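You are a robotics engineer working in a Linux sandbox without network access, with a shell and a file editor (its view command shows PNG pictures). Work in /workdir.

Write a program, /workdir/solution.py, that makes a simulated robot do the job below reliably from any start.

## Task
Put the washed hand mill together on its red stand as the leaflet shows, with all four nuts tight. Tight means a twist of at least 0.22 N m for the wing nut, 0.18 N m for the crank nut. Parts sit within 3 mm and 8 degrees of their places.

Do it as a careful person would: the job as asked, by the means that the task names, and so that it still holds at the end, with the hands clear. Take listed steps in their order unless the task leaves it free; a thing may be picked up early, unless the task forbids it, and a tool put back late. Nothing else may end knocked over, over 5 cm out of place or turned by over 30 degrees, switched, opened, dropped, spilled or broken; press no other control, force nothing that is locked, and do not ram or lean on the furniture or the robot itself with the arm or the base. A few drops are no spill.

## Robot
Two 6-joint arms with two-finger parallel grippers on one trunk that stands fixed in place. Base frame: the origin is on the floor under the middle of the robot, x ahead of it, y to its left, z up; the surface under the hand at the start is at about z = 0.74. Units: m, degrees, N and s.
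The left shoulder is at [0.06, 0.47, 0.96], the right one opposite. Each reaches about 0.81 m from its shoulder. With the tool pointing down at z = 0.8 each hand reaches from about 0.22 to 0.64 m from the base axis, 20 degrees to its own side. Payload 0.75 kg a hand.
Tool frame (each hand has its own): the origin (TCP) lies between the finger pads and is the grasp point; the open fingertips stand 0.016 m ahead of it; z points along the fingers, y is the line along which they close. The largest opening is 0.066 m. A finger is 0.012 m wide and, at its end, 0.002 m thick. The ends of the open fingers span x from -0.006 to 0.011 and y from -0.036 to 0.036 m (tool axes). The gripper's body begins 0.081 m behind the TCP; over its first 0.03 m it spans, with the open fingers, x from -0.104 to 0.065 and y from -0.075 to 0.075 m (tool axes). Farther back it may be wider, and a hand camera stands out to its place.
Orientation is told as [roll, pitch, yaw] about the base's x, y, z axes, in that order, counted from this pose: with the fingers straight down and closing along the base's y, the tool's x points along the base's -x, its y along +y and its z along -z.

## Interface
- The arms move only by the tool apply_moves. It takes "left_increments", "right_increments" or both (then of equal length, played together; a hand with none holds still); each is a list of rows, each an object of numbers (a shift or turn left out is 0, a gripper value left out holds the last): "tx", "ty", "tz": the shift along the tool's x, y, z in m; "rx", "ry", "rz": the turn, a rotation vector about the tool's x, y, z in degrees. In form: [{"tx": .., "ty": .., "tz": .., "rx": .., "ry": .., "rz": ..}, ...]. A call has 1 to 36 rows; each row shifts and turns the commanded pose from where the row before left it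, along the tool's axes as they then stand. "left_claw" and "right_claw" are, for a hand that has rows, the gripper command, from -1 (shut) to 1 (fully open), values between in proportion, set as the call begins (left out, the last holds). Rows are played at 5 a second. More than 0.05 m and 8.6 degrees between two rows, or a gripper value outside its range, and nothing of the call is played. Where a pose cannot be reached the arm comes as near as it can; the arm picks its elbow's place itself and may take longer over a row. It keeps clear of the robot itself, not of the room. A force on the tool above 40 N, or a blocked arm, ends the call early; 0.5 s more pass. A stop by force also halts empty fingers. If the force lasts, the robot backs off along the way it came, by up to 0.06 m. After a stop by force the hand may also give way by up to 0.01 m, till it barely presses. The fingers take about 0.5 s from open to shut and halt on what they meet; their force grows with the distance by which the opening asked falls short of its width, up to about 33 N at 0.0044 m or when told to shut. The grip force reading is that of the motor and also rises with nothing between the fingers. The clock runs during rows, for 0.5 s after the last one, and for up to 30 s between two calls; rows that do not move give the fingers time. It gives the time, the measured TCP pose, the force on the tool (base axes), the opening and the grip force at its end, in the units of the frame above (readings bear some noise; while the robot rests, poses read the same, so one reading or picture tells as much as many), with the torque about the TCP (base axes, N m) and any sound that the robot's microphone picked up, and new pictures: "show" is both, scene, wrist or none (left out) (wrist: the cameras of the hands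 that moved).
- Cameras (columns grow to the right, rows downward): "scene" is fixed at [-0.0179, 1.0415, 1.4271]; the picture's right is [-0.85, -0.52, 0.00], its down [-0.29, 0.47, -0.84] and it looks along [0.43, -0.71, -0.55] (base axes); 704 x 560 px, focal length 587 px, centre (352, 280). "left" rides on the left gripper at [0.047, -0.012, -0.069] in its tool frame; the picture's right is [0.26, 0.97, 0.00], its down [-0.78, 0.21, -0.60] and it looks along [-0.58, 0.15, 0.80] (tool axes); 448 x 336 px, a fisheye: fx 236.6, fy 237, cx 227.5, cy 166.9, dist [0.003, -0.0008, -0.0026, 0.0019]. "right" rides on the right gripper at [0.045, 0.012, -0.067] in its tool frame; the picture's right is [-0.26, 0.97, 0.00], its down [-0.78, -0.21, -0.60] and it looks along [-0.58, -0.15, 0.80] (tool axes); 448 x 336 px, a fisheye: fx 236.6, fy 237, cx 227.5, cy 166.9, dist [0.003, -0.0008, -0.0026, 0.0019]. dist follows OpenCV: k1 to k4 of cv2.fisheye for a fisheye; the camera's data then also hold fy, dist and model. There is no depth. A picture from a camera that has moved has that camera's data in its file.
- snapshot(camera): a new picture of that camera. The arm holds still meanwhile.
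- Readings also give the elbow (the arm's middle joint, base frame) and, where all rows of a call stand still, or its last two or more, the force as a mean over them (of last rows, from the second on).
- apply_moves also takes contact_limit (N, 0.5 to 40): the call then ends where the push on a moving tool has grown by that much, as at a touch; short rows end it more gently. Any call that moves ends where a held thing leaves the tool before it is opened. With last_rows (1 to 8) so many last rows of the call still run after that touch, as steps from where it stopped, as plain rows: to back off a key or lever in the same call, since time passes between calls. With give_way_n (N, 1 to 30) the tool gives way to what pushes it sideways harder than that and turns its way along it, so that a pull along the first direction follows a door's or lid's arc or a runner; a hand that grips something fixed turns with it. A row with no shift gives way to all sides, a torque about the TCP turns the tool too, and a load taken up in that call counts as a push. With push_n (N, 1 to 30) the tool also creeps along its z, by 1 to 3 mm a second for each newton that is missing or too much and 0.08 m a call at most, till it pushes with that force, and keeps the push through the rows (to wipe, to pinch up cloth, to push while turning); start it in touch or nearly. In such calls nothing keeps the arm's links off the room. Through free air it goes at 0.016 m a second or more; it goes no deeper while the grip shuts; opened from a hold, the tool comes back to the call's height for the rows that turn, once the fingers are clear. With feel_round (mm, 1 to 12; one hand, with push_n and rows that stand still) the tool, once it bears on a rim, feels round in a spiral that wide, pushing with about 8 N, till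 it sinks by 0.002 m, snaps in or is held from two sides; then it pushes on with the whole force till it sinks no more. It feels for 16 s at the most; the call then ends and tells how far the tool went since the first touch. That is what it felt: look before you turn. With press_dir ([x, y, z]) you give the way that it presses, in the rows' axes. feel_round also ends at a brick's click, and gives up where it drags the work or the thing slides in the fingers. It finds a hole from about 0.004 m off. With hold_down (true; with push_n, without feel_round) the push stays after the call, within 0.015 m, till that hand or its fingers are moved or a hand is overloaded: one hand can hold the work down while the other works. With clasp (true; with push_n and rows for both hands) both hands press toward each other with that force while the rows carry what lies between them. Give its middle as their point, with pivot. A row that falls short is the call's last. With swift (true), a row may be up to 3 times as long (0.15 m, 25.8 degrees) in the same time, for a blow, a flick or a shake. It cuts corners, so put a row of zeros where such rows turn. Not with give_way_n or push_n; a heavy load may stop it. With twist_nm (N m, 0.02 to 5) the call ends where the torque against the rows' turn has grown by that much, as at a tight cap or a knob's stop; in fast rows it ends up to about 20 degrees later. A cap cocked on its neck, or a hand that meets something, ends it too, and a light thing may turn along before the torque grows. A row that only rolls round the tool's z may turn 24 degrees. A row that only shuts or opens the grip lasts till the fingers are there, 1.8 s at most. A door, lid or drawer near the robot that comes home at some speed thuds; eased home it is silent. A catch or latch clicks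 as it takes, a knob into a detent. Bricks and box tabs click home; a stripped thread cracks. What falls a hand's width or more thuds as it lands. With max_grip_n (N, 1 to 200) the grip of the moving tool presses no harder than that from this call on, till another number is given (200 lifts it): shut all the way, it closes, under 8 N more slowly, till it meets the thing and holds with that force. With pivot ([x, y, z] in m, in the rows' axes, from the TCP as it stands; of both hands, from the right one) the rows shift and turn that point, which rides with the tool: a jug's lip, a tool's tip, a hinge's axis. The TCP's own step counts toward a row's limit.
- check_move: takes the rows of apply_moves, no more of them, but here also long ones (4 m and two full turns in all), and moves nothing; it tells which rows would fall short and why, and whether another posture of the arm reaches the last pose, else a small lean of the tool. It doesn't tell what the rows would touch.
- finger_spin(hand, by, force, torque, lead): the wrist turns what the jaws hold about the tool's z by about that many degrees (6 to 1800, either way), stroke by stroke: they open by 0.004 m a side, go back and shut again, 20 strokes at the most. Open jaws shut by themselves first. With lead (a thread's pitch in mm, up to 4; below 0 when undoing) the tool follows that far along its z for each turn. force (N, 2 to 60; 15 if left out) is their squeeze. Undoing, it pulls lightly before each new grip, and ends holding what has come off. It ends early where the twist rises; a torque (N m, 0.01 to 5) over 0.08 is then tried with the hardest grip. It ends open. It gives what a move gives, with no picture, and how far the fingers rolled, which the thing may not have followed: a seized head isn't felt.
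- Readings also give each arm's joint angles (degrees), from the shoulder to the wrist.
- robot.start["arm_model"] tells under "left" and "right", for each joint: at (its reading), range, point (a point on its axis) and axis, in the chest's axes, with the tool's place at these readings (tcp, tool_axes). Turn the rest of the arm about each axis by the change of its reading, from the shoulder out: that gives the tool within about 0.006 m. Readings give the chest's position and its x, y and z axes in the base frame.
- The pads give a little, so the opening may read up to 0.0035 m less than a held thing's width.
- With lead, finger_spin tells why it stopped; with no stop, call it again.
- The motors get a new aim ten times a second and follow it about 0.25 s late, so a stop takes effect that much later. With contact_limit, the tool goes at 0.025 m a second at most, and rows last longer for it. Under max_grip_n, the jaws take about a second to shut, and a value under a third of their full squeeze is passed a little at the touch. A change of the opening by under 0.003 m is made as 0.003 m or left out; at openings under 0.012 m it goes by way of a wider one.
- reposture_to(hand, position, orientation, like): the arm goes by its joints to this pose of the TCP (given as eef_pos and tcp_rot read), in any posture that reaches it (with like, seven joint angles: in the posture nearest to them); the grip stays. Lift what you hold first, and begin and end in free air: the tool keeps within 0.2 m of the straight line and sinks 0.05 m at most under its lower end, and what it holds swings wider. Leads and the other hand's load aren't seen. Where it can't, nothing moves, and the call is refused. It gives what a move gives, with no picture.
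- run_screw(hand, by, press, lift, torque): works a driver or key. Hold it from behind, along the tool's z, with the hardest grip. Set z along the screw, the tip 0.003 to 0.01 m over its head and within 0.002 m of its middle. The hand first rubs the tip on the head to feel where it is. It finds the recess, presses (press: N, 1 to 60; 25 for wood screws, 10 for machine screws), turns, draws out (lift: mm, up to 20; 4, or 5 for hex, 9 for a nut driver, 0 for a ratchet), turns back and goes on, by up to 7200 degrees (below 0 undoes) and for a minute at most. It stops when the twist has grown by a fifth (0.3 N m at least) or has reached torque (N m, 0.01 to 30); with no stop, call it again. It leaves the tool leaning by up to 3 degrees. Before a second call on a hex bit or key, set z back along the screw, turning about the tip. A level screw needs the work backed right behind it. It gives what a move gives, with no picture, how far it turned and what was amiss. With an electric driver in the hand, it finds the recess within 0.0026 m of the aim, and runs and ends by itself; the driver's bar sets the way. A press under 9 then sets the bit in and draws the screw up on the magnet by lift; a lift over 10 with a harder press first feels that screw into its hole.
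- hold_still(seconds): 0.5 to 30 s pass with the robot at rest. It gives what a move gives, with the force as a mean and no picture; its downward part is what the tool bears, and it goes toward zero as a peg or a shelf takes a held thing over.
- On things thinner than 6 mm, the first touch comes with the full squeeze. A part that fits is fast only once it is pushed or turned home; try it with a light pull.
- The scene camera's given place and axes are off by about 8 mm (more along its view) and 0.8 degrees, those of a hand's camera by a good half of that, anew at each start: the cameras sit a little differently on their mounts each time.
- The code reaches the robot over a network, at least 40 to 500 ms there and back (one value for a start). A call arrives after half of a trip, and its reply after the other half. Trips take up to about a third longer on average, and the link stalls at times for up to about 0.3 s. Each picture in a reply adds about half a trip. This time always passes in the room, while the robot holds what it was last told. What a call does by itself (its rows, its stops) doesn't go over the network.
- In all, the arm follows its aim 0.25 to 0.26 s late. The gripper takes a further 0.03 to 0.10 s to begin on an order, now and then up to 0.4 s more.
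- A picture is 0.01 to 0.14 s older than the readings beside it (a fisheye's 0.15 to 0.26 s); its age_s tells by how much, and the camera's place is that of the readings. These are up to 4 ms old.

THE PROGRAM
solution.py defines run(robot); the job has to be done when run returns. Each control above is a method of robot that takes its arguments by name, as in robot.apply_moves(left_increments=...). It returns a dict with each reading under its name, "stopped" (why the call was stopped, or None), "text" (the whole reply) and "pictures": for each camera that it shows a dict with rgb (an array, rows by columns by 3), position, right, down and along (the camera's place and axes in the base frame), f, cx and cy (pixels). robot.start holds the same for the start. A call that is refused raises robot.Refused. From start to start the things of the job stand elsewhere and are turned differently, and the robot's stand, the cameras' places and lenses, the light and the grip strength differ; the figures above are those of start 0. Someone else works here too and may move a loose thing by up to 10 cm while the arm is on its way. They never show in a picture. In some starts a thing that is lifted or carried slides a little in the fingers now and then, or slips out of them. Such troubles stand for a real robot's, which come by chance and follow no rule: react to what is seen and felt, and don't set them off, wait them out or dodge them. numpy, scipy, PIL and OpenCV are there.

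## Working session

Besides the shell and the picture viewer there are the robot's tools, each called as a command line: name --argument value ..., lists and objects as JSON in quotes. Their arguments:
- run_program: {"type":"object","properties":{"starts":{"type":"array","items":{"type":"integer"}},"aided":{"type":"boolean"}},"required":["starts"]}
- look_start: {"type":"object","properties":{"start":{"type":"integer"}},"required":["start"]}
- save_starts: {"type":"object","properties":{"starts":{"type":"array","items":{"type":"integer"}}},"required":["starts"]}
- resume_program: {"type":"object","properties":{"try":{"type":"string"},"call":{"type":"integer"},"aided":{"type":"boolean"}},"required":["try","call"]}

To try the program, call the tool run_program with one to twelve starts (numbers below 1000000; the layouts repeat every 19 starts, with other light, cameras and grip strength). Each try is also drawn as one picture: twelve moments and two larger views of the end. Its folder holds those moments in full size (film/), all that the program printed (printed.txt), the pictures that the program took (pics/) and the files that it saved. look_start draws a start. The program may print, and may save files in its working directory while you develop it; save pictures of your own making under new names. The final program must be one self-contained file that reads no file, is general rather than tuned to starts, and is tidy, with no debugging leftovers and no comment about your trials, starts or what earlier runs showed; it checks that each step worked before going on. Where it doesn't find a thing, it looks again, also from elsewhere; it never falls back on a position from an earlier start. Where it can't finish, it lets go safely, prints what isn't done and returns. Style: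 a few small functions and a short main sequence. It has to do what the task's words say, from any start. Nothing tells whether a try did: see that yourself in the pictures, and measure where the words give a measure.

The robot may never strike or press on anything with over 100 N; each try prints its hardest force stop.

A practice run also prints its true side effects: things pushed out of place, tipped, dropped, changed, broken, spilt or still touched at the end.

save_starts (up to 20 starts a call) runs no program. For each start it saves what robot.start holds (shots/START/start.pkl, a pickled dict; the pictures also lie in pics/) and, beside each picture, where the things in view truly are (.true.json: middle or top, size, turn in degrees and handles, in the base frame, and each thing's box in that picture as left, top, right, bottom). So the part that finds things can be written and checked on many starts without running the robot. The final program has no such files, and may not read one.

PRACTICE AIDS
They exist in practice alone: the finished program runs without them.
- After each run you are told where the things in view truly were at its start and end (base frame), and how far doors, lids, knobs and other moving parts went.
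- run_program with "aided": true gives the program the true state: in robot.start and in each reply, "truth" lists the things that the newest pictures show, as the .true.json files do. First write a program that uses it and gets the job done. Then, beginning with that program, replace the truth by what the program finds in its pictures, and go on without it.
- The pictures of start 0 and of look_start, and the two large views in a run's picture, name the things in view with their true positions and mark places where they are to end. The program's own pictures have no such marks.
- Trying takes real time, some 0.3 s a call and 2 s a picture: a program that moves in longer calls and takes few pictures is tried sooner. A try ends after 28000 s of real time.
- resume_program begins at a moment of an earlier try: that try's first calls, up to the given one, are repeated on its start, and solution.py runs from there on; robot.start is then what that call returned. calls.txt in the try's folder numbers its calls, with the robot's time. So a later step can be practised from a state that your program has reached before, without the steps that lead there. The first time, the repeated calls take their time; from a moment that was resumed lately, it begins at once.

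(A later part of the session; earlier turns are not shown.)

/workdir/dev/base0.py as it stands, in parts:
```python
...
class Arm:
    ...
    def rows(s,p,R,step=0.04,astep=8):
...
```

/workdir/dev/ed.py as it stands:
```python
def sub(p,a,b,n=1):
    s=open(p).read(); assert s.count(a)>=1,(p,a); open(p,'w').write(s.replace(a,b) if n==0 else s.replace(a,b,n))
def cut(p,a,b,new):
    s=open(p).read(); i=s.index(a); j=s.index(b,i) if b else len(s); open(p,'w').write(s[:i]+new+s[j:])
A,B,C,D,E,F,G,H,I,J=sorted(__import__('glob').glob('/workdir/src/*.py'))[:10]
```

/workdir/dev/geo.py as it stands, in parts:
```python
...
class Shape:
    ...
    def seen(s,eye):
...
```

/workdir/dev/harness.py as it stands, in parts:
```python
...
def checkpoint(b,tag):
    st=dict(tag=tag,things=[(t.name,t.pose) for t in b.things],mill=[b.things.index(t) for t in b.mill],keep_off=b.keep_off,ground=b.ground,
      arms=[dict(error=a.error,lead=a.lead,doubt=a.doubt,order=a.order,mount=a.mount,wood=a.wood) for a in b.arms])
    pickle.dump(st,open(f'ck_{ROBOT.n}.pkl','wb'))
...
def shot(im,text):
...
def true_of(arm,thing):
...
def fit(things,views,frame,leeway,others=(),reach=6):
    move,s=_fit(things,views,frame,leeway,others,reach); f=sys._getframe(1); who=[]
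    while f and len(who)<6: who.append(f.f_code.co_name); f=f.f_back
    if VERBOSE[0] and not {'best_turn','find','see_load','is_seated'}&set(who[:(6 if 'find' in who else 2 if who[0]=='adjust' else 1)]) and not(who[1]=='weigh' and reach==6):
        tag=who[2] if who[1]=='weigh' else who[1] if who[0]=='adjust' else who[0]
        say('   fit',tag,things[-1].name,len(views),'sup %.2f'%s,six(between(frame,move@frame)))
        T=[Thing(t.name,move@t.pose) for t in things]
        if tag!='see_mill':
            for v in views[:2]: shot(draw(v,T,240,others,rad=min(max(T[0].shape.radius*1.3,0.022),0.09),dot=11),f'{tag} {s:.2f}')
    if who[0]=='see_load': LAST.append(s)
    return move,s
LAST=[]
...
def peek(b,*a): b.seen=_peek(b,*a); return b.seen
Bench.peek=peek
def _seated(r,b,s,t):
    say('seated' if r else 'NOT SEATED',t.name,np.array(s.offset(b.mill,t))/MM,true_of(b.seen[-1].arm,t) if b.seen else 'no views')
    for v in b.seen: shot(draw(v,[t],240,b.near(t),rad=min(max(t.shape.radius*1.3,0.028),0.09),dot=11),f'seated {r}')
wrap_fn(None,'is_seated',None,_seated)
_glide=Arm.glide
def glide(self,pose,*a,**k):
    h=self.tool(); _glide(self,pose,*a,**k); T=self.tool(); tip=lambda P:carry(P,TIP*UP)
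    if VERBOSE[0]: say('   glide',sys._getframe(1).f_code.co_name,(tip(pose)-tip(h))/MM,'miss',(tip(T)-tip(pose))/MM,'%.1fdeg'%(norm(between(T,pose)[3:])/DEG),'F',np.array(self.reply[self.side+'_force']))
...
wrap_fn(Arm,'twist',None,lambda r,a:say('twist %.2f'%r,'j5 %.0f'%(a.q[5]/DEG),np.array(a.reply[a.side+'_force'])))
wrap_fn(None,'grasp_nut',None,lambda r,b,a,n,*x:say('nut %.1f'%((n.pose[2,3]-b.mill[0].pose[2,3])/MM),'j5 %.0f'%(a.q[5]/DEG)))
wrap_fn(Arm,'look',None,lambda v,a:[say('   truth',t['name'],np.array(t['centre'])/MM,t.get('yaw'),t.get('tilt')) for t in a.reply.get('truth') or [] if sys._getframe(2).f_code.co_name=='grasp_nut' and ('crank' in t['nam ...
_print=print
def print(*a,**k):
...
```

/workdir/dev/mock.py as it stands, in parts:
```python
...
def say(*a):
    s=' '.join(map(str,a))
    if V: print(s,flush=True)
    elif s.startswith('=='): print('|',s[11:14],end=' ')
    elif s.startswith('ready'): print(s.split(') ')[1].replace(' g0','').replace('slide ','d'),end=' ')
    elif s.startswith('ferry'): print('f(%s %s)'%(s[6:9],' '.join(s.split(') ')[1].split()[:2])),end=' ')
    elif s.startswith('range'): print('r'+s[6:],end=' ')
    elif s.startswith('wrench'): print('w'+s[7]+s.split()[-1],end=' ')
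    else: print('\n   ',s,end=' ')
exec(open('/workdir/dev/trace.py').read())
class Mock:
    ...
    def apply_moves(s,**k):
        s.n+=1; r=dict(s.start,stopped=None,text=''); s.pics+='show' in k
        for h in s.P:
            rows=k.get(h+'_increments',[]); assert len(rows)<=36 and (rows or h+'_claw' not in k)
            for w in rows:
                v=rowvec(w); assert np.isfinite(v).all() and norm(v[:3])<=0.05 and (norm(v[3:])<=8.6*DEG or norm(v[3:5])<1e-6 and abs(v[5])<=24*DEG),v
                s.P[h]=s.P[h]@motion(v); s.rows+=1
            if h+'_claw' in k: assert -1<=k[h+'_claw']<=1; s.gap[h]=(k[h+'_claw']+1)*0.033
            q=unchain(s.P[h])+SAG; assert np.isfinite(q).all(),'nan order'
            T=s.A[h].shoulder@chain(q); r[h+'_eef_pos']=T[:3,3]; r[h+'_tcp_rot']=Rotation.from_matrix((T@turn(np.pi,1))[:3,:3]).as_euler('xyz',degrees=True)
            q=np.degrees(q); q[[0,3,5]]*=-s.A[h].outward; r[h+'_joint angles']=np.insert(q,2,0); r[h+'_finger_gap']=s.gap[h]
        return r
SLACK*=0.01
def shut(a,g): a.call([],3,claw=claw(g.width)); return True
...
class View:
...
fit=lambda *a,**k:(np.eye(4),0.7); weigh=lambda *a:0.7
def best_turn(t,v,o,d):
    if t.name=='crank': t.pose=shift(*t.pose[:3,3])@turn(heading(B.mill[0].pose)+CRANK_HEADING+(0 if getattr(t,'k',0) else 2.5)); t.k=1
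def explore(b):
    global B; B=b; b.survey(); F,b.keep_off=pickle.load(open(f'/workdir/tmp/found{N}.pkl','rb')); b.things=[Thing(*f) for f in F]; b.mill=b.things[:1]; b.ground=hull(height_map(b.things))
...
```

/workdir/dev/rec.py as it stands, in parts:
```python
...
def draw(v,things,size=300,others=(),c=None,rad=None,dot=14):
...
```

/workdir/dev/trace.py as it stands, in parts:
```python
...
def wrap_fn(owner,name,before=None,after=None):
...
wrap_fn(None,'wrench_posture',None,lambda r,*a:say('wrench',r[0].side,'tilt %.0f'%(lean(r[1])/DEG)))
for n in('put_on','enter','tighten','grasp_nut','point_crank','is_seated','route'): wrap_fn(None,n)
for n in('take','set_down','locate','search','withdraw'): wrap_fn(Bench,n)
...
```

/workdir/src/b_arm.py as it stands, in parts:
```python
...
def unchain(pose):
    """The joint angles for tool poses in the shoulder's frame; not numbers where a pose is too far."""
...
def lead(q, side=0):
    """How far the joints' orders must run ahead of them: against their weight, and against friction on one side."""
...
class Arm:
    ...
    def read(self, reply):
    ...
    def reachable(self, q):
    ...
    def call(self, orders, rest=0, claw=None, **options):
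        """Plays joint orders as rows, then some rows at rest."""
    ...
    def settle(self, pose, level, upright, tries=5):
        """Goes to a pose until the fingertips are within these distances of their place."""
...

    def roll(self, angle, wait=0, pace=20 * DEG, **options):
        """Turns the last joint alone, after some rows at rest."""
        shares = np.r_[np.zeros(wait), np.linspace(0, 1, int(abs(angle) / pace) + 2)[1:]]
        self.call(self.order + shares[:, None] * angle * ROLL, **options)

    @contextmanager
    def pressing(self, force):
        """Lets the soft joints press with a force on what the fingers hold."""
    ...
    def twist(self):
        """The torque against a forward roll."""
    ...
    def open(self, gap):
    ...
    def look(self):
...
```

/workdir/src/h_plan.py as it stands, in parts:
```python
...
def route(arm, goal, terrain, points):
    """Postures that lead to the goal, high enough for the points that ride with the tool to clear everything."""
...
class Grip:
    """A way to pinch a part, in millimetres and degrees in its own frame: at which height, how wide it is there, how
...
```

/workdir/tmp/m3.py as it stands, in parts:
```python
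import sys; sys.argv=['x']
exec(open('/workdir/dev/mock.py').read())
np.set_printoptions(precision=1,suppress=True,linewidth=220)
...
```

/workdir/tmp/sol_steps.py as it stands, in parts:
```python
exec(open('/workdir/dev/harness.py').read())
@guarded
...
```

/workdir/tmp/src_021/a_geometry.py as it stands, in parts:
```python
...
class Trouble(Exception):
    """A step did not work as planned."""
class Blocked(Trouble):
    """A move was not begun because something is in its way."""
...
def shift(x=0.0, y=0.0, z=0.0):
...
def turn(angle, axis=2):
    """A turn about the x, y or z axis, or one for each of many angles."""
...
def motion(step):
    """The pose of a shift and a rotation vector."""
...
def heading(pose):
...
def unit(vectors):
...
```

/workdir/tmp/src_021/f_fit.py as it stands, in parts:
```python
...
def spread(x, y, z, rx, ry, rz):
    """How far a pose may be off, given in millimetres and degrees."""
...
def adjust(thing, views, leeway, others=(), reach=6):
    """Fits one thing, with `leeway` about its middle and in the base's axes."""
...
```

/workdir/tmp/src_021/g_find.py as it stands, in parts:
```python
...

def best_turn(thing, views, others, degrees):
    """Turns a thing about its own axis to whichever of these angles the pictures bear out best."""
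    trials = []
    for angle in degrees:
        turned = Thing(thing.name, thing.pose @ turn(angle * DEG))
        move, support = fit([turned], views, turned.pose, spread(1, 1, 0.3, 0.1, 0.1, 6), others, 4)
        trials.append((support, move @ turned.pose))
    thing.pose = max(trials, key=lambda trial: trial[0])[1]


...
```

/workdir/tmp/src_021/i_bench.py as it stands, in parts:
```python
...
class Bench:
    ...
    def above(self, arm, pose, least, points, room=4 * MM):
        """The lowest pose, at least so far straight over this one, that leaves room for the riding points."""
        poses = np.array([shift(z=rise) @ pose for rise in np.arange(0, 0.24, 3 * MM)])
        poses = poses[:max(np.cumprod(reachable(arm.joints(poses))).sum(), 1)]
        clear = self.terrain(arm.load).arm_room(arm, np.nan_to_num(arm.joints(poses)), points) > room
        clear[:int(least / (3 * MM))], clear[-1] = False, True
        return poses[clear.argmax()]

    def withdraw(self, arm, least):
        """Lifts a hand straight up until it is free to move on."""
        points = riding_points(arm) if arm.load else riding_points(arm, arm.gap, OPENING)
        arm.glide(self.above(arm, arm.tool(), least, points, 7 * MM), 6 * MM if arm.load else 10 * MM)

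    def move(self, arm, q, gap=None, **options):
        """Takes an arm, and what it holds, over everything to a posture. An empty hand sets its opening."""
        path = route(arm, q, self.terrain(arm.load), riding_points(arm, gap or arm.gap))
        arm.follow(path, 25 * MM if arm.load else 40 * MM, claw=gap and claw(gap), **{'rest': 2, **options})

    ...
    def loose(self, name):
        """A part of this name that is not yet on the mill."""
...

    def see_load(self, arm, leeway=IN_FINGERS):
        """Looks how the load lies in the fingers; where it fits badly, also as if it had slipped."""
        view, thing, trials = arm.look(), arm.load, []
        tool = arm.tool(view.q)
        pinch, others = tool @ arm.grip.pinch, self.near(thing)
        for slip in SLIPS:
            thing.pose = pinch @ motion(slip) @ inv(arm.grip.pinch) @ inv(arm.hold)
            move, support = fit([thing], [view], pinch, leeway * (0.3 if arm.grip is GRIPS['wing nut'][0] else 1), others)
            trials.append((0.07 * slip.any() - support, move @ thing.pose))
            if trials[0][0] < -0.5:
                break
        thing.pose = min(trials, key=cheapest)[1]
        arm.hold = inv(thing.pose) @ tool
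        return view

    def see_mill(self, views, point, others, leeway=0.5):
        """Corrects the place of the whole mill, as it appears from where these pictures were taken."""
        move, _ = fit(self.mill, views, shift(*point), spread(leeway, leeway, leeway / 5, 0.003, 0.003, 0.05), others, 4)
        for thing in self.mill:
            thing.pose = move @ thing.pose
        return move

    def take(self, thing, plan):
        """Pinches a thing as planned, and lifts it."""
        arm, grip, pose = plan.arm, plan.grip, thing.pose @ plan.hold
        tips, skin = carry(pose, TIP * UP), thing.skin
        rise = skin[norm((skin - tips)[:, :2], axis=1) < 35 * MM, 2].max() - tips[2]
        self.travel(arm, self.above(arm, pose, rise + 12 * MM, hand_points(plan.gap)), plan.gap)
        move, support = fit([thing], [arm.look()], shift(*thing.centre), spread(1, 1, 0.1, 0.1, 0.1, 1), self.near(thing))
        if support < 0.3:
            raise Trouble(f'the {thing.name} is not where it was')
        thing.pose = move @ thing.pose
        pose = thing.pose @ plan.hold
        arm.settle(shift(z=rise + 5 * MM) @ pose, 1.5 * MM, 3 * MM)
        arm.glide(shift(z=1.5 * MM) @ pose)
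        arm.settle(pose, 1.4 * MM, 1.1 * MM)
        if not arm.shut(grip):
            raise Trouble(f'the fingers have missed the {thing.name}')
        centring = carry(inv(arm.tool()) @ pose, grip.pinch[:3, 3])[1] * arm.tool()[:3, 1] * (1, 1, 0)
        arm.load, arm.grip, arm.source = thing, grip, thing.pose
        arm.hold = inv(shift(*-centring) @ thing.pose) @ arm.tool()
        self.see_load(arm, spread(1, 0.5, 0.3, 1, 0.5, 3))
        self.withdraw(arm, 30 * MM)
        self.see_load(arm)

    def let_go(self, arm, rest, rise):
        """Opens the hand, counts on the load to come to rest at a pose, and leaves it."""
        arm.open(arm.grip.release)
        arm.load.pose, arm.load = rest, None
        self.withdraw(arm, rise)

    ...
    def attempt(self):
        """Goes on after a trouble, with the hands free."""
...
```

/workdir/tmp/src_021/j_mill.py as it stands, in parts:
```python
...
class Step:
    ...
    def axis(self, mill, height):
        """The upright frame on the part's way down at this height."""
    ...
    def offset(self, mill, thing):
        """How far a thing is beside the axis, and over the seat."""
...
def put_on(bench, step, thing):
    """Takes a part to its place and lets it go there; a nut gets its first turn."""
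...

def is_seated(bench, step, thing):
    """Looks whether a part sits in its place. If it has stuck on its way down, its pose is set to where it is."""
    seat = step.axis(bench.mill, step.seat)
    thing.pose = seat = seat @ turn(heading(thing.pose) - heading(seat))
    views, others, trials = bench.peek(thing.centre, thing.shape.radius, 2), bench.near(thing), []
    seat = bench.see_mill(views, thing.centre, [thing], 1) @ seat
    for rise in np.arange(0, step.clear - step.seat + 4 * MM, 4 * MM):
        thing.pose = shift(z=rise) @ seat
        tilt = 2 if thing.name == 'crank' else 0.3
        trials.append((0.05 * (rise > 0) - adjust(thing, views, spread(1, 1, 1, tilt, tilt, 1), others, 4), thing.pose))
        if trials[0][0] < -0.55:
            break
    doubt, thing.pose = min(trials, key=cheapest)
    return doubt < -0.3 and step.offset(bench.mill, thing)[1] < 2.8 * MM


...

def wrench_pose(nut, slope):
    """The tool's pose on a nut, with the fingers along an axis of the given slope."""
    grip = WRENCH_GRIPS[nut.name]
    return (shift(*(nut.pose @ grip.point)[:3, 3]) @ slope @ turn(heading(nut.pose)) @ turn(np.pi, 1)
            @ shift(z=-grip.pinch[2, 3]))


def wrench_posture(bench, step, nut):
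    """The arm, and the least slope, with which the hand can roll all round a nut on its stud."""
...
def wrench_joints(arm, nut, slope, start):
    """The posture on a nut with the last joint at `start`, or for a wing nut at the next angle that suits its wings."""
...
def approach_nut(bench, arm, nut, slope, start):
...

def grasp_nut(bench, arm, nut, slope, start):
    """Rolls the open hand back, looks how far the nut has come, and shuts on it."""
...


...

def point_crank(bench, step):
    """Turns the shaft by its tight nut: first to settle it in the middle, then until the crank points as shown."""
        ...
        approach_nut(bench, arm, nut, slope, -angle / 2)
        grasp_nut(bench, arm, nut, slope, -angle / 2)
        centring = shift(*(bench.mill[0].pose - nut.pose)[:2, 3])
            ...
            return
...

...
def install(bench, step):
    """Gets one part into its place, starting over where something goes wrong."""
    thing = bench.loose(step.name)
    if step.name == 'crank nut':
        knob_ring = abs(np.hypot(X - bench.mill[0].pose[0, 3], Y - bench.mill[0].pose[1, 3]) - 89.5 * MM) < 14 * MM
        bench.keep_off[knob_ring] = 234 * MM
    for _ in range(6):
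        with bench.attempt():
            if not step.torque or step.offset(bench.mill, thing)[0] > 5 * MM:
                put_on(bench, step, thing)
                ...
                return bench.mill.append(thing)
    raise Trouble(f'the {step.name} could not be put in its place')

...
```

```bash
cd /workdir && python3 - <<'E'
exec(open('/workdir/dev/ed.py').read())
sub(I,"np.cumprod(reachable(","np.cumprod(arm.reachable(")
sub(I,"""        arm.glide(self.above(arm, arm.tool(), least, points, 7 * MM), 6 * MM if arm.load else 10 * MM)
""","""        pose = self.above(arm, arm.tool(), least, points, 7 * MM)
        for _ in range(3):
            if arm.tool()[2, 3] < pose[2, 3] - 3.5 * MM:
                arm.glide(pose, 6 * MM if arm.load else 10 * MM)
""")
sub(I,"""        path = route(arm, q,""","""        if not arm.reachable(q):
            raise Blocked(f'the {arm.side} arm cannot reach that far')
        path = route(arm, q,""")
cut(I,"    def see_load","    def see_mill",'''    def see_load(self, arm, leeway=IN_FINGERS):
        """Looks how the load lies in the fingers; where it fits worse than at first, also as if it had slipped."""
        view, thing, trials = arm.look(), arm.load, []
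        tool = arm.tool(view.q)
        pinch, others = tool @ arm.grip.pinch, self.near(thing)
        leeway = leeway * (0.3 if arm.grip is GRIPS['wing nut'][0] else 1)
        for slip in SLIPS:
            thing.pose = pinch @ motion(slip) @ inv(arm.grip.pinch) @ inv(arm.hold)
            move, support = fit([thing], [view], pinch, leeway, others)
            arm.match = arm.match or support
            trials.append((0.07 * slip.any() - support, move @ thing.pose))
            if -trials[0][0] > min(0.9 * arm.match, 0.52):
                break
        thing.pose = min(trials, key=cheapest)[1]
        arm.hold = inv(thing.pose) @ tool
        return view

''')
sub(I,"""        arm.load, arm.grip, arm.source = thing, grip, thing.pose
""","""        arm.load, arm.grip, arm.source, arm.match, arm.doubt = thing, grip, thing.pose, None, 2.0
""")
sub(I,"""        arm.load.pose, arm.load = rest, None
        self.withdraw(arm, rise)""","""        arm.load.pose, arm.load, arm.doubt = rest, None, 2.0
        self.withdraw(arm, rise)""")
sub(G,"def best_turn(thing, views, others, degrees):","def best_turn(thing, views, others, degrees, leeway=spread(1, 1, 0.3, 0.1, 0.1, 6)):")
sub(G,"turned.pose, spread(1, 1, 0.3, 0.1, 0.1, 6), others, 4)","turned.pose, leeway, others, 4)")
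cut(J,"def is_seated","def wrench_pose",'''def height_over_seat(bench, step, thing):
    """Looks how far a part is from being down in its place; infinite where it is not on its way there."""
    if step.offset(bench.mill, thing)[0] > 5 * MM:
        return np.inf
    seat = step.axis(bench.mill, step.seat)
    thing.pose = seat = seat @ turn(heading(thing.pose) - heading(seat))
    views, others, trials = bench.peek(thing.centre, thing.shape.radius, 2), bench.near(thing), []
    seat, tilt = bench.see_mill(views, thing.centre, [thing], 1) @ seat, 2 if thing.name == 'crank' else 0.3
    for angle, rise in itertools.product(range(0, 180 if thing.name == 'wing nut' else 1, 20),
                                         np.arange(0, step.clear - step.seat + 4 * MM, 4 * MM)):
        thing.pose = shift(z=rise) @ seat @ turn(angle * DEG)
        support = adjust(thing, views, spread(1, 1, 1, tilt, tilt, 1), others, 4)
        trials.append((0.05 * (rise > 0) - support, thing.pose, support))
        if trials[0][0] < -0.55:
            break
    _, thing.pose, support = min(trials, key=cheapest)
    return step.offset(bench.mill, thing)[1] if support > 0.33 else np.inf


# ---------------------------------------------------------------- nuts

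PITCH, SPIN_GAP, FORK_GAP, STROKE = 1.3 * MM, 48 * MM, 21 * MM, 162 * DEG
WRENCH_GRIPS = {'wing nut': Grip(13, 16.8, 6.5), 'crank nut': Grip(12.5, 31.4)}


''')
cut(J,"def grasp_nut","def point_crank",'''def meet_nut(bench, arm, step, nut, slope, start):
    """Rolls the open hand back, looks how far the nut has come, and closes in on it."""
    q, winged = wrench_joints(arm, nut, slope, start), nut.name == 'wing nut'
    arm.open(SPIN_GAP)
    arm.roll(q[5] - arm.q[5], rest=3, show='wrist')
    views, others = [View(arm)], bench.near(nut)
    nut.pose = bench.see_mill(views, nut.centre, [nut]) @ nut.pose
    if winged:
        nut.pose = shift(*step.axis(bench.mill, step.seat)[:2, 3], nut.pose[2, 3]) @ turn(heading(nut.pose))
        best_turn(nut, views, others, range(0, 180, 15), spread(0.003, 0.003, 1, 0.01, 0.01, 8))
    else:
        adjust(nut, views, spread(0.7, 0.7, 1.5, 0.01, 0.01, 0.01), others)
    near = (1.8 if winged else 1.2) * MM
    arm.settle(arm.tool(wrench_joints(arm, nut, slope, max(q[5] - np.pi / 2 * winged, -STROKE))), near, near)
    if winged:
        arm.open(FORK_GAP)
    elif not arm.shut(WRENCH_GRIPS[nut.name]):
        raise Trouble(f'the fingers have missed the {nut.name}')


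def screwed(nut, angle):
    return nut.pose @ shift(z=-PITCH * angle / (2 * np.pi)) @ turn(-angle)


def feel_tight(arm, end, torque):
    """Rolls on in small steps, up to an angle of the last joint, and tells whether the nut resists enough."""
    twists, tight = [0.0] * 3, False
    try:
        while not tight and arm.q[5] < end - 3 * DEG and len(twists) < 30:
            arm.roll(min(end - arm.q[5], np.clip(torque + 0.25 - twists[-1], 0.15, 0.4) * 28 * DEG))
            twists.append(arm.twist())
            tight = twists[-1] > torque + 0.18 or min(twists[-3:]) > torque + 0.06
        arm.roll(arm.q[5] - arm.order[5])
    except Trouble:
        return not arm.reply['stopped']
    return tight


def tighten_wing_nut(bench, arm, step, nut, slope):
    """Turns the wings with the fingers as a loose fork, slowly near the seat, until they resist."""
    for _ in range(25):
        meet_nut(bench, arm, step, nut, slope, -STROKE)
        start, pace = arm.q[5], 7 if step.offset(bench.mill, nut)[1] < 2.5 * MM else 16
        with suppress(Trouble):
            arm.roll(STROKE - start, pace=pace * DEG, twist_nm=0.15)
        tight = arm.reply['stopped'] and feel_tight(arm, STROKE, step.torque)
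        nut.pose = screwed(nut, max(arm.q[5] - start - 35 * DEG, 0))
        if tight:
            return True
    return False


def tighten_crank_nut(bench, arm, step, nut, slope):
    """Runs the nut down in long strokes, and tightens it in careful ones. The shaft would turn along, so the hand
    brakes it by leaning it against its bush: gently in the long strokes, firmly in the careful ones, which are so
    short that the push stays on the flat of a finger."""
    inward, limit, firm = -unit((nut.centre - arm.shoulder[:3, 3]) * (1, 1, 0)), np.inf, 9
    for _ in range(30):
        careful = min(step.offset(bench.mill, nut)[1], limit) < 1.2 * MM
        meet_nut(bench, arm, step, nut, slope, -125 * DEG if careful else -STROKE)
        start, height = arm.q[5], min(step.offset(bench.mill, nut)[1], limit)
        if careful:
            firm = min(firm + 0.7, 15)
            with arm.pressing(firm * inward - 2 * UP):
                if feel_tight(arm, start + 70 * DEG, step.torque):
                    return True
        else:
            angle, limit = np.clip((height - 0.8 * MM) / PITCH * 2 * np.pi, 20 * DEG, STROKE - start), 0
            with suppress(Trouble), arm.pressing(4.5 * inward - 3 * UP):
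                arm.roll(angle, pace=14 * DEG, twist_nm=0.2)
                limit = height - 0.5 * PITCH * angle / (2 * np.pi)
        nut.pose = screwed(nut, arm.q[5] - start)
    return False


def tighten(bench, step, nut):
    """Screws a nut down, and tells whether it has become tight."""
    arm, slope = wrench_posture(bench, step, nut)
    approach_nut(bench, arm, nut, slope, -STROKE)
    tight = (tighten_wing_nut if nut.name == 'wing nut' else tighten_crank_nut)(bench, arm, step, nut, slope)
    arm.open(SPIN_GAP)
    bench.withdraw(arm, 30 * MM)
    return tight


''')
sub(J,"grasp_nut(bench, arm, nut, slope, -angle / 2)","meet_nut(bench, arm, step, nut, slope, -angle / 2)")
sub(J,"    thing = bench.loose(step.name)\n","    thing, tight = bench.loose(step.name), not step.torque\n")
cut(J,"    for _ in range(6):\n        with bench.attempt():\n            if not step.torque or","    raise Trouble(f'the {step.name} could not","""    for _ in range(9):
        with bench.attempt():
            height = height_over_seat(bench, step, thing)
            if tight and height < 2.8 * MM:
                return bench.mill.append(thing)
            if step.torque and height < step.clear - step.seat:
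                tight = tighten(bench, step, thing)
            else:
                put_on(bench, step, thing)
""")
sub(B,"""    def roll(self, angle, wait=0, pace=20 * DEG, **options):
        \"\"\"Turns the last joint alone, after some rows at rest.\"\"\"
        shares = np.r_[np.zeros(wait), np.linspace(0, 1, int(abs(angle) / pace) + 2)[1:]]
        self.call(self.order + shares[:, None] * angle * ROLL, **options)
""","""    def roll(self, angle, pace=20 * DEG, **options):
        \"\"\"Turns the last joint alone.\"\"\"
        self.call(np.linspace(self.order, self.order + angle * ROLL, int(abs(angle) / pace) + 2)[1:], **options)
""")
h='/workdir/dev/harness.py'
sub(h,"lead=a.lead,","")
cut(h,"def _seated","_glide=Arm.glide","""def _seated(r,b,s,t):
    if not LAST: return
    say('seated' if r<2.8*MM else 'HEIGHT','%.1f'%(r/MM),t.name,np.array(s.offset(b.mill,t))/MM,'sup %.2f'%max(LAST),true_of(b.seen[-1].arm,t) if b.seen else 'no views')
    for v in b.seen: shot(draw(v,[t],240,b.near(t),rad=min(max(t.shape.radius*1.3,0.028),0.09),dot=11),f'height {r/MM:.1f}')
wrap_fn(None,'height_over_seat',lambda *a:LAST.clear(),_seated)
wrap_fn(None,'best_turn',lambda *a:LAST.clear(),lambda r,t,v,o,*a:sys._getframe(2).f_code.co_name in('meet_nut','point_crank') and v and (say('   turn',t.name,'sup %.2f'%max(LAST),'yaw %.0f'%(heading(t.pose)/DEG)),shot(draw(v[0],[t],240,o,dot=11),'turn %.2f'%max(LAST))))
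""")
sub(h,"if who[0]=='see_load': LAST.append(s)","if who[0] in('see_load','best_turn') or who[:2]==['adjust','height_over_seat']: LAST.append(s)")
sub(h,"'is_seated'","'height_over_seat'",0)
sub(h,"wrap_fn(None,'grasp_nut',None,lambda r,b,a,n,*x:","wrap_fn(None,'meet_nut',None,lambda r,b,a,s,n,*x:")
sub(h,"'j5 %.0f'%(a.q[5]/DEG)))\nwrap_fn(Arm,'look'","'j5 %.0f'%(a.q[5]/DEG),'gap %.1f'%(a.gap/MM)))\nwrap_fn(Arm,'look'")
cut(h,"wrap_fn(Arm,'look'","_print=print","""wrap_fn(Arm,'roll',None,lambda v,a,angle,*x,**k:[say('   truth',t['name'],np.array(t['centre'])/MM,t.get('yaw'),t.get('tilt')) for t in a.reply.get('truth') or [] if ('crank' in t['name'] or 'nut' in t['name']) and t['centre'][2]>0.83] if 'show' in k else say('   roll %.0f'%(angle/DEG),'j5 %.0f'%(a.q[5]/DEG),'gap %.1f'%(a.gap/MM),'F',np.array(a.reply[a.side+'_force']),'M %.2f'%a.reply[a.side+'_moment'][2]))
""")
sub('/workdir/dev/trace.py',"'grasp_nut','point_crank','is_seated'","'meet_nut','point_crank','height_over_seat'")
m='/workdir/dev/mock.py'
sub(m,"q=unchain(s.P[h])+SAG;","q=unchain(s.P[h]); q=q-lead(q-lead(q));")
sub(m,"SLACK*=0.01","_lead=lead; lead=lambda q,side=0:_lead(q)")
sub(m,"def best_turn(t,v,o,d):","def best_turn(t,v,o,d,*a):")
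sub(m,"        return r\n","        if k.get('twist_nm')==0.15 and len(rows:=k.get('left_increments') or k['right_increments'])>3 and abs(rows[0]['rz'])<7.1:\n            s.slow=getattr(s,'slow',0)+1\n            if s.slow%3==0: r['stopped']='twist'\n        return r\n")
sub(m,"def explore(b):","""feel_tight_=feel_tight; feel_tight=lambda *a:feel_tight_(*a) or True
def height_over_seat(b,s,t):
    if s.offset(b.mill,t)[0]>5*MM: return np.inf
    assert len(b.peek(t.centre,t.shape.radius,2))==2; return s.offset(b.mill,t)[1]
def explore(b):""")
sub(m,"    else: print('\\n   ',s,end=' ')","    elif 'twist' not in s: print('\\n   ',s,end=' ')")
E
(OMP_NUM_THREADS=1 timeout 550 python3 dev/mock.py 0 1 2 3 4 5 6 7 8 9 > tmp/m1.txt 2>&1 &) ; OMP_NUM_THREADS=1 timeout 550 python3 dev/mock.py 10 11 12 13 14 15 16 17 18 > tmp/m2.txt 2>&1; sleep 20; cat tmp/m1.txt tmp/m2.txt | cut -c1-900
```

```text
start 0: | bus L0.4 t8/8 d4 | sha L1.4 t24/24 d0 | swe f(swe R3.6 g0) L2.4 t24/24 d20 | rou L1.3 t24/24 d0 | aug L0.0 t0/0 d0 | gua L1.9 t16/16 d16 | spa f(spa R0.8 g0) L0.6 t8/8 d0 | spa L1.3 t24/24 d0 | spa L0.3 t0/0 d0 | ear L1.0 t24/24 d0 | buf L0.3 t0/0 d4 | buf f(buf R0.7 g0) L0.2 t0/0 d0 | buf L2.0 t32/32 d4 | win f(win L3.7 g1) L0.5 t0/0 d0 r335 wl0 | win f(win L5.0 g1) L0.5 t0/0 d0 r330 wl0 | win f(win L5.0 g1) L0.5 t8/8 d0 r340 wl0 | hop L0.8 t21/22 d0 | cra f(cra R3.1 g0) L0.1 t8/8 d0 | cra f(cra R0.1 g0) L0.0 t0/0 d0 r330 wl0 wl0 The mill is put together and its four nuts are tight.
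    calls 851 pics 292 rows 6826 65s rss 171
start 1: | bus L1.0 t16/16 d4 | sha L0.6 t16/16 d0 | swe L6.8 t44/44 d0 | rou L1.4 t24/24 d0 | aug L2.5 t32/32 d0 | gua L1.9 t16/16 d16 | spa L0.4 t8/8 d0 | spa L0.4 t0/0 d0 | spa L0.3 t0/0 d0 | ear L1.0 t24/24 d0 | buf L0.3 t0/0 d4 | buf L0.3 t0/0 d4 | buf f(buf R0.4 g0) L0.4 t8/8 d4 | win f(win L6.3 g1) L0.4 t0/0 d0 r330 wl0 | win f(win L7.6 g2) f(win L3.8 g1) L0.5 t0/0 d0 r335 wl0 | win f(win L6.4 g1) L0.5 t0/0 d0 r330 wl0 | hop L0.8 t22/22 d0 | cra f(cra R0.5 g0) L0.4 t16/16 d0 | cra L0.0 t0/0 d0 r335 wl0 wl0 The mill is put together and its four nuts are tight.
    calls 815 pics 280 rows 6608 64s rss 173
start 2: | bus L0.7 t16/16 d2 | sha L0.8 t16/16 d0 | swe f(swe R4.5 g0) L2.6 t24/24 d16 | rou L1.3 t24/24 d0 | aug L0.0 t0/0 d0 | gua L1.8 t16/16 d16 | spa L0.3 t0/0 d0 | spa L0.1 t8/8 d0 | spa L0.3 t0/0 d0 | ear L1.0 t24/24 d0 | buf L0.3 t0/0 d4 | buf L0.7 t16/16 d0 | buf f(buf R0.3 g0) L0.3 t0/0 d4 | win f(win L5.0 g1) L0.5 t0/0 d0 r335 wl0 | win f(win R4.7 g1) L0.5 t0/0 d0 r335 wl0 | win f(win L4.0 g1) L0.5 t8/8 d0 r335 wl0 | hop L0.8 t21/22 d0 | cra f(cra R0.0 g0) L0.0 t0/0 d0 | cra L0.5 t16/16 d0 r335 wl0 wl0 The mill is put together and its four nuts are tight.
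    calls 816 pics 280 rows 6555 62s rss 173
start 3: | bus f(bus R3.1 g0) L0.3 t0/0 d4 | sha L0.1 t8/8 d0 | swe L2.5 t24/24 d20 | rou L1.4 t24/24 d0 | aug L0.0 t0/0 d0 | gua L1.9 t16/16 d16 | spa L0.3 t8/8 d0 | spa L0.4 t0/0 d0 | spa L0.4 t8/8 d0 | ear L1.0 t24/24 d0 | buf L0.3 t0/0 d4 | buf L0.7 t16/16 d2 | buf f(buf R2.1 g0) L0.3 t0/0 d4 | win f(win L4.5 g1) L0.4 t0/0 d0 r335 wl0 | win f(win L4.0 g1) L0.5 t0/0 d0 r335 wl0 | win f(win L8.8 g2) f(win L5.2 g1) L0.5 t0/0 d0 r335 wl0 | hop L0.8 t22/22 d0 | cra f(cra R2.5 g1) L1.0 t24/24 d0 | cra L0.0 t0/0 d0 r335 wl0 wl0 The mill is put together and its four nuts are tight.
    calls 828 pics 286 rows 6634 59s rss 173
start 4: f(cra L3.7 g1) | bus f(bus R2.9 g0) L0.3 t0/0 d4 | sha L2.7 t40/40 d0 | swe L2.5 t24/24 d16 | rou L1.2 t24/24 d0 | aug f(aug R0.6 g0) L0.4 t16/16 d0 | gua L1.9 t16/16 d16 | spa L0.6 t0/0 d0 | spa L1.3 t24/24 d0 | spa R1.7 t24/24 d0 | ear L1.0 t24/24 d0 | buf f(buf R0.5 g0) L0.4 t8/8 d4 | buf f(buf R3.0 g0) L0.3 t0/0 d4 | buf R1.5 t24/24 d4 | win f(win L4.2 g1) L0.6 t8/8 d0 r120 wl0 | win f(win L6.3 g1) f(win L3.9 g1) L0.5 t0/0 d0 r335 wl0 | win f(win L4.2 g1) L0.5 t0/0 d0 r335 wl0 | hop L0.8 t21/22 d0 | cra f(cra R2.8 g0) L0.4 t16/16 d0 | cra L0.0 t0/0 d0 r335 wl0 wl0 The mill is put together and its four nuts are tight.
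    calls 887 pics 304 rows 7234 72s rss 177
start 5: | bus L0.8 t8/8 d4 | sha L2.7 t40/40 d0 | swe L2.7 t32/32 d12 | rou L1.4 t24/24 d0 | aug f(aug R3.2 g0) L0.2 t8/8 d0 | gua L1.9 t16/16 d16 | spa L0.4 t8/8 d0 | spa f(spa R0.5 g0) L0.4 t8/8 d0 | spa R1.7 t24/24 d0 | ear L1.0 t24/24 d0 | buf L3.4 t40/40 d4 | buf L0.3 t0/0 d4 | buf R1.6 t24/24 d4 | win f(win L4.9 g1) L0.5 t8/8 d0 r140 wl0 | win f(win L6.1 g1) f(win L5.0 g1) L0.4 t0/0 d0 r335 wl0 | win f(win L8.6 g2) f(win L3.9 g1) L0.5 t0/0 d0 r335 wl0 | hop L0.8 t22/22 d0 | cra f(cra R1.9 g0) L1.7 t32/32 d0 | cra f(cra R0.0 g0) L0.0 t0/0 d0 r335 wl0 wl0 The mill is put together and its four nuts are tight.
    calls 866 pics 298 rows 6955 72s rss 178
start 6: f(spa L5.4 g1) f(win L7.3 g2) | bus L1.2 t24/24 d4 | sha L2.7 t40/40 d0 | swe L2.4 t24/24 d20 | rou L1.3 t24/24 d0 | aug L0.0 t0/0 d0 | gua L1.9 t16/16 d16 | spa L6.0 t48/48 d0 | spa L0.4 t0/0 d0 | spa L2.0 t32/32 d0 | ear L1.0 t24/24 d0 | buf L1.6 t24/24 d4 | buf f(buf R0.3 g0) L0.3 t0/0 d0 | buf f(buf R2.4 g0) L0.3 t0/0 d4 | win f(win L7.2 g2) f(win L4.0 g1) L0.6 t8/8 d0 r95 wl3 | win f(win L4.6 g1) L0.4 t0/0 d0 r330 wl0 | win f(win L7.9 g2) f(win L3.9 g1) L0.5 t0/0 d0 r330 wl0 | hop L0.8 t22/22 d0 | cra f(cra R0.5 g0) L0.3 t8/8 d0 | cra f(cra R0.4 g0) L0.0 t0/0 d0 r330 wl0 wl0 The mill is put together and its four nuts are tight.
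    calls 899 pics 310 rows 7112 75s rss 184
start 7: | bus L2.6 t32/32 d4 | sha L0.1 t8/8 d0 | swe L2.6 t24/24 d16 | rou L1.3 t24/24 d0 | aug L1.0 t24/24 d0 | gua L1.9 t16/16 d16 | spa L0.3 t0/0 d0 | spa L0.4 t0/0 d0 | spa L0.3 t8/8 d0 | ear L1.0 t24/24 d0 | buf L0.8 t16/16 d4 | buf L0.3 t0/0 d4 | buf L3.1 t32/32 d4 | win f(win L4.1 g1) L0.4 t0/0 d0 r335 wl0 | win f(win L3.7 g1) L0.5 t0/0 d0 r335 wl0 | win f(win L6.9 g1) f(win R4.8 g1) L0.4 t0/0 d0 r335 wl0 | hop L0.8 t22/22 d0 | cra L3.5 t40/40 d0 | cra f(cra R0.4 g0) L0.0 t0/0 d0 r330 wl0 wl0 The mill is put together and its four nuts are tight.
    calls 798 pics 274 rows 6554 54s rss 184
start 10: | bus L2.3 t32/32 d4 | sha L0.6 t16/16 d0 | swe L2.6 t24/24 d16 | rou L1.4 t24/24 d0 | aug f(aug R0.8 g0) L0.4 t16/16 d0 | gua L1.9 t16/16 d16 | spa L0.3 t0/0 d0 | spa f(spa R1.1 g0) L0.7 t16/16 d0 | spa f(spa R1.1 g0) L0.8 t16/16 d0 | ear L1.0 t24/24 d0 | buf L2.5 t32/32 d4 | buf L0.7 t16/16 d2 | buf f(buf R0.5 g0) L0.4 t8/8 d4 | win f(win L5.4 g1) L0.5 t0/0 d0 r335 wl0 | win f(win L6.0 g1) f(win L3.8 g1) L0.5 t0/0 d0 r335 wl0 | win f(win L4.0 g1) L0.5 t8/8 d0 r335 wl0 | hop L0.8 t21/22 d0 | cra f(cra R1.2 g0) L0.0 t0/0 d0 | cra L0.0 t0/0 d0 r335 wl0 wl0 The mill is put together and its four nuts are tight.
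    calls 869 pics 298 rows 6917 65s rss 166
start 11: | bus f(bus R1.8 g0) L0.3 t0/0 d4 | sha L0.7 t16/16 d0 | swe L2.7 t24/24 d16 | rou L1.4 t24/24 d0 | aug L0.1 t8/8 d0 | gua L1.8 t16/16 d16 | spa L2.6 t32/32 d0 | spa L0.3 t8/8 d0 | spa L0.3 t0/0 d0 | ear L1.0 t24/24 d0 | buf L0.7 t16/16 d4 | buf L0.3 t0/0 d4 | buf L0.7 t16/16 d4 | win f(win L5.7 g1) L0.5 t8/8 d0 r335 wl0 | win f(win L7.8 g2) f(win L4.9 g1) L0.5 t8/8 d0 r335 wl0 | win f(win L6.1 g1) f(win L3.8 g1) L0.5 t0/0 d0 r330 wl0 | hop L0.8 t21/22 d0 | cra f(cra R0.0 g0) L0.0 t0/0 d0 | cra f(cra R0.0 g0) L0.0 t0/0 d0 r335 wl0 wl0 The mill is put together and its four nuts are tight.
    calls 842 pics 292 rows 6554 63s rss 167
start 12: | bus L0.4 t8/8 d4 | sha L0.9 t16/16 d0 | swe f(swe R3.5 g0) L2.6 t24/24 d16 | rou L1.4 t24/24 d0 | aug L0.1 t8/8 d0 | gua L1.9 t16/16 d16 | spa L0.8 t16/16 d0 | spa L0.2 t0/0 d0 | spa L0.3 t8/8 d0 | ear L1.0 t24/24 d0 | buf f(buf R0.9 g0) L0.7 t16/16 d4 | buf f(buf R0.9 g0) L0.7 t16/16 d2 | buf L0.3 t0/0 d4 | win f(win L6.9 g2) f(win L3.8 g1) L0.5 t0/0 d0 r330 wl0 | win f(win L5.1 g1) L0.4 t0/0 d0 r335 wl0 | win f(win R4.1 g1) L0.5 t0/0 d0 r330 wl0 | hop L0.8 t22/22 d0 | cra f(cra R0.2 g0) L0.2 t8/8 d0 | cra L0.1 t8/8 d0 r330 wl0 wl0 The mill is put together and its four nuts are tight.
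    calls 848 pics 292 rows 6714 63s rss 173
start 13: f(cra L1.3 g0) | bus f(bus R0.6 g0) L0.3 t0/0 d4 | sha L2.1 t32/32 d0 | swe L2.5 t24/24 d20 | rou L1.3 t24/24 d0 | aug f(aug R1.9 g0) L0.1 t8/8 d0 | gua L1.9 t16/16 d16 | spa f(spa R0.2 g0) L0.2 t0/0 d0 | spa L0.3 t8/8 d0 | spa L0.5 t8/8 d0 | ear L1.0 t24/24 d0 | buf f(buf R0.4 g0) L0.4 t8/8 d4 | buf f(buf R0.4 g0) L0.4 t8/8 d2 | buf R1.4 t24/24 d4 | win f(win L6.0 g1) f(win L3.8 g1) L0.5 t0/0 d0 r335 wl0 | win f(win L6.7 g2) f(win L3.8 g1) L0.5 t0/0 d0 r330 wl0 | win f(win L4.4 g1) L0.5 t8/8 d0 r335 wl0 | hop L0.8 t21/22 d0 | cra L1.9 t26/26 d0 | cra L0.1 t0/0 d0 r330 wl0 wl0 The mill is put together and its four nuts are tight.
    calls 902 pics 310 rows 7175 63s rss 178
start 14: | bus f(bus R1.7 g0) L0.3 t0/0 d4 | sha L2.3 t32/32 d0 | swe L3.6 t24/24 d20 | rou L1.3 t24/24 d0 | aug L0.2 t8/8 d0 | gua L1.9 t16/16 d16 | spa L0.4 t8/8 d0 | spa L2.2 t32/32 d0 | spa R5.9 t44/44 d0 | ear L1.0 t24/24 d0 | buf L1.1 t16/16 d4 | buf L0.3 t0/0 d4 | buf R1.6 t24/24 d4 | win f(win L4.2 g1) L0.5 t0/0 d0 r335 wl0 | win f(win L6.3 g1) L0.4 t0/0 d0 r330 wl0 | win f(win R3.9 g1) L0.5 t0/0 d0 r335 wl0 | hop L0.8 t22/22 d0 | cra L1.2 t24/24 d0 | cra f(cra R0.0 g0) L0.0 t0/0 d0 r335 wl0 wl0 The mill is put together and its four nuts are tight.
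    calls 803 pics 274 rows 6625 66s rss 180
start 15: | bus L0.4 t8/8 d4 | sha L2.7 t40/40 d0 | swe L2.4 t24/24 d20 | rou L1.3 t24/24 d0 | aug L2.8 t40/40 d0 | gua L1.9 t16/16 d16 | spa f(spa R0.7 g0) L0.6 t8/8 d0 | spa L4.1 t42/42 d0 | spa L0.3 t0/0 d0 | ear L1.0 t24/24 d0 | buf f(buf R0.5 g0) L0.4 t8/8 d4 | buf f(buf R0.3 g0) L0.2 t0/0 d2 | buf L0.7 t16/16 d4 | win f(win R3.9 g1) L0.6 t8/8 d0 r90 wl3 | win f(win L3.9 g1) L0.5 t0/0 d0 r330 wl0 | win f(win L4.0 g1) L0.5 t0/0 d0 r330 wl0 | hop L0.8 t22/22 d0 | cra f(cra R9.3 g1) L1.1 t24/24 d0 | cra L0.0 t0/0 d0 r330 wl0 wl0 The mill is put together and its four nuts are tight.
    calls 832 pics 286 rows 6753 71s rss 180
start 16: | bus f(bus R0.8 g0) L0.3 t0/0 d4 | sha L2.4 t32/32 d0 | swe f(swe R5.3 g0) L2.9 t32/32 d12 | rou L1.3 t24/24 d0 | aug L0.1 t8/8 d0 | gua L1.9 t16/16 d16 | spa L1.0 t16/16 d0 | spa L1.2 t24/24 d0 | spa R1.2 t24/24 d0 | ear L1.0 t24/24 d0 | buf L2.0 t16/16 d4 | buf L2.5 t8/8 d2 | buf R1.4 t24/24 d4 | win f(win L7.0 g2) f(win L3.9 g1) L0.5 t0/0 d0 r335 wl0 | win f(win L5.4 g1) L0.5 t8/8 d0 r340 wl0 | win f(win L3.9 g1) L0.5 t0/0 d0 r335 wl0 | hop L0.8 t22/22 d0 | cra L0.8 t16/16 d0 | cra L0.0 t0/0 d0 r335 wl0 wl0 The mill is put together and its four nuts are tight.
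    calls 817 pics 280 rows 6659 65s rss 183
start 17: f(win L7.7 g2) | bus L0.4 t8/8 d4 | sha L2.6 t32/32 d0 | swe L2.6 t24/24 d16 | rou L1.4 t24/24 d0 | aug L2.4 t26/26 d0 | gua L1.9 t16/16 d16 | spa L0.6 t8/8 d0 | spa L0.3 t0/0 d0 | spa L0.5 t8/8 d0 | ear L1.0 t24/24 d0 | buf f(buf R0.6 g0) L0.4 t8/8 d4 | buf L0.4 t8/8 d4 | buf L1.2 t24/24 d4 | win f(win L5.1 g1) L0.6 t8/8 d0 r95 wl1 | win f(win L5.1 g1) L0.5 t0/0 d0 r330 wl0 | win f(win L9.0 g2) f(win L4.7 g1) L0.5 t8/8 d0 r340 wl0 | hop L0.8 t21/22 d0 | cra f(cra R3.2 g0) L1.4 t24/24 d0 | cra L0.0 t0/0 d0 r330 wl0 wl0 The mill is put together and its four nuts are tight.
    calls 829 pics 286 rows 6682 59s rss 183
```

```bash
cd /workdir && cat tmp/h2.py | cut -c1-200; cat solution.py; (OMP_NUM_THREADS=1 timeout 300 python3 dev/mock.py 9 18 > tmp/m1.txt 2>&1 &); cd tmp/t_start0 && OMP_NUM_THREADS=1 timeout 400 python3 ../h2.py 2>&1 | tail -5; tail -3 say.txt | cut -c1-200; sleep 30; cat ../m1.txt | cut -c1-900
```

```text
exec(open('/workdir/dev/harness.py').read())
src=open('/workdir/dev/mock.py').read(); exec(src[src.index('class Mock'):src.index('SLACK*=')])
_am=Mock.apply_moves
def am(s,**k):
    r=_am(s,**k)
    for h in s.P:
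        p=dict(r['pictures'][h]); T=s.A[h].shoulder@chain(unchain(s.P[h])+SAG)@s.A[h].mount; p.update(position=T[:3,3],right=T[:3,0],down=T[:3,1],along=T[:3,2]); r['pictures']={**r['pictures'],h:p}
    return r
Mock.apply_moves=am; SLACK*=0.01
def explore(b):
    F,b.keep_off=pickle.load(open('/workdir/tmp/found0.pkl','rb')); b.things=[Thing(*f) for f in F]; b.mill=b.things[:1]; b.ground=hull(height_map(b.things))
    for a in b.arms: a.wood=np.zeros(3)
Bench.explore=explore
_f0=_fit
def _fit(*a): _f0(*a); return np.eye(4),0.7
colour_share=lambda *a:1
def shut(a,g): a.call([],3,claw=claw(g.width)); return True
Arm.shut=shut; _t=Arm.twist; Arm.twist=lambda a:_t(a)+1
guarded(run,500)(Mock(0))
exec(open('/workdir/dev/harness.py').read())
run=guarded(run)
Traceback (most recent call last):
  File "/workdir/tmp/t_start0/../h2.py", line 2, in <module>
    src=open('/workdir/dev/mock.py').read(); exec(src[src.index('class Mock'):src.index('SLACK*=')])
                                                                              ~~~~~~~~~^^^^^^^^^^^
ValueError: substring not found
```

```bash
cd /workdir && sed -i "s/src.index('SLACK\*=')/src.index('_lead=lead')/; s/unchain(s.P\[h\])+SAG/(q:=unchain(s.P[h]))-lead(q-lead(q))/; s/SLACK\*=0.01/_lead=lead; lead=lambda q,side=0:_lead(q)/" tmp/h2.py && sed -i 's/^guarded(run,500)/_ft=feel_tight; feel_tight=lambda *a:_ft(*a) or True\nguarded(run,500)/' tmp/h2.py && cd tmp/t_start0 && OMP_NUM_THREADS=1 timeout 520 python3 ../h2.py 2>&1 | tail -5; tail -3 say.txt | cut -c1-200; cat ../m1.txt | cut -c1-900
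```

```text
The mill is put together and its four nuts are tight.
[660] recover [None, None]
[662]    glide withdraw [0.0 0.0 18.0] miss [-0.0 0.0 0.0] 0.0deg F [1.9 -0.3 0.4]
[664] end rss 201 wall 76 cpu 76
start 9: | bus R0.5 t8/8 d4 | sha R0.3 t8/8 d0 | swe R3.8 t40/40 d4 | rou R1.3 t24/24 d0 | aug R0.5 t16/16 d0 | gua L2.6 t24/24 d16 | spa R2.1 t24/24 d4 | spa R1.1 t16/16 d0 | spa R0.4 t8/8 d0 | ear L1.6 t24/24 d0 | buf R1.7 t16/16 d2 | buf R0.9 t16/16 d2 | buf R0.7 t16/16 d2 | win f(win L7.0 g1) R3.0 t16/16 d0 r20 wr20 | win f(win L6.8 g2) f(win L5.1 g1) R0.9 t16/16 d0 r50 wl0 | win f(win R6.2 g1) f(win R4.1 g1) R0.5 t8/8 d0 r305 wr0 | hop L0.8 t22/22 d0 | cra R0.5 t16/16 d0 | cra R0.5 t16/16 d0 r135 wr8 wr8 The mill is put together and its four nuts are tight.
    calls 803 pics 275 rows 6743 59s rss 168
```

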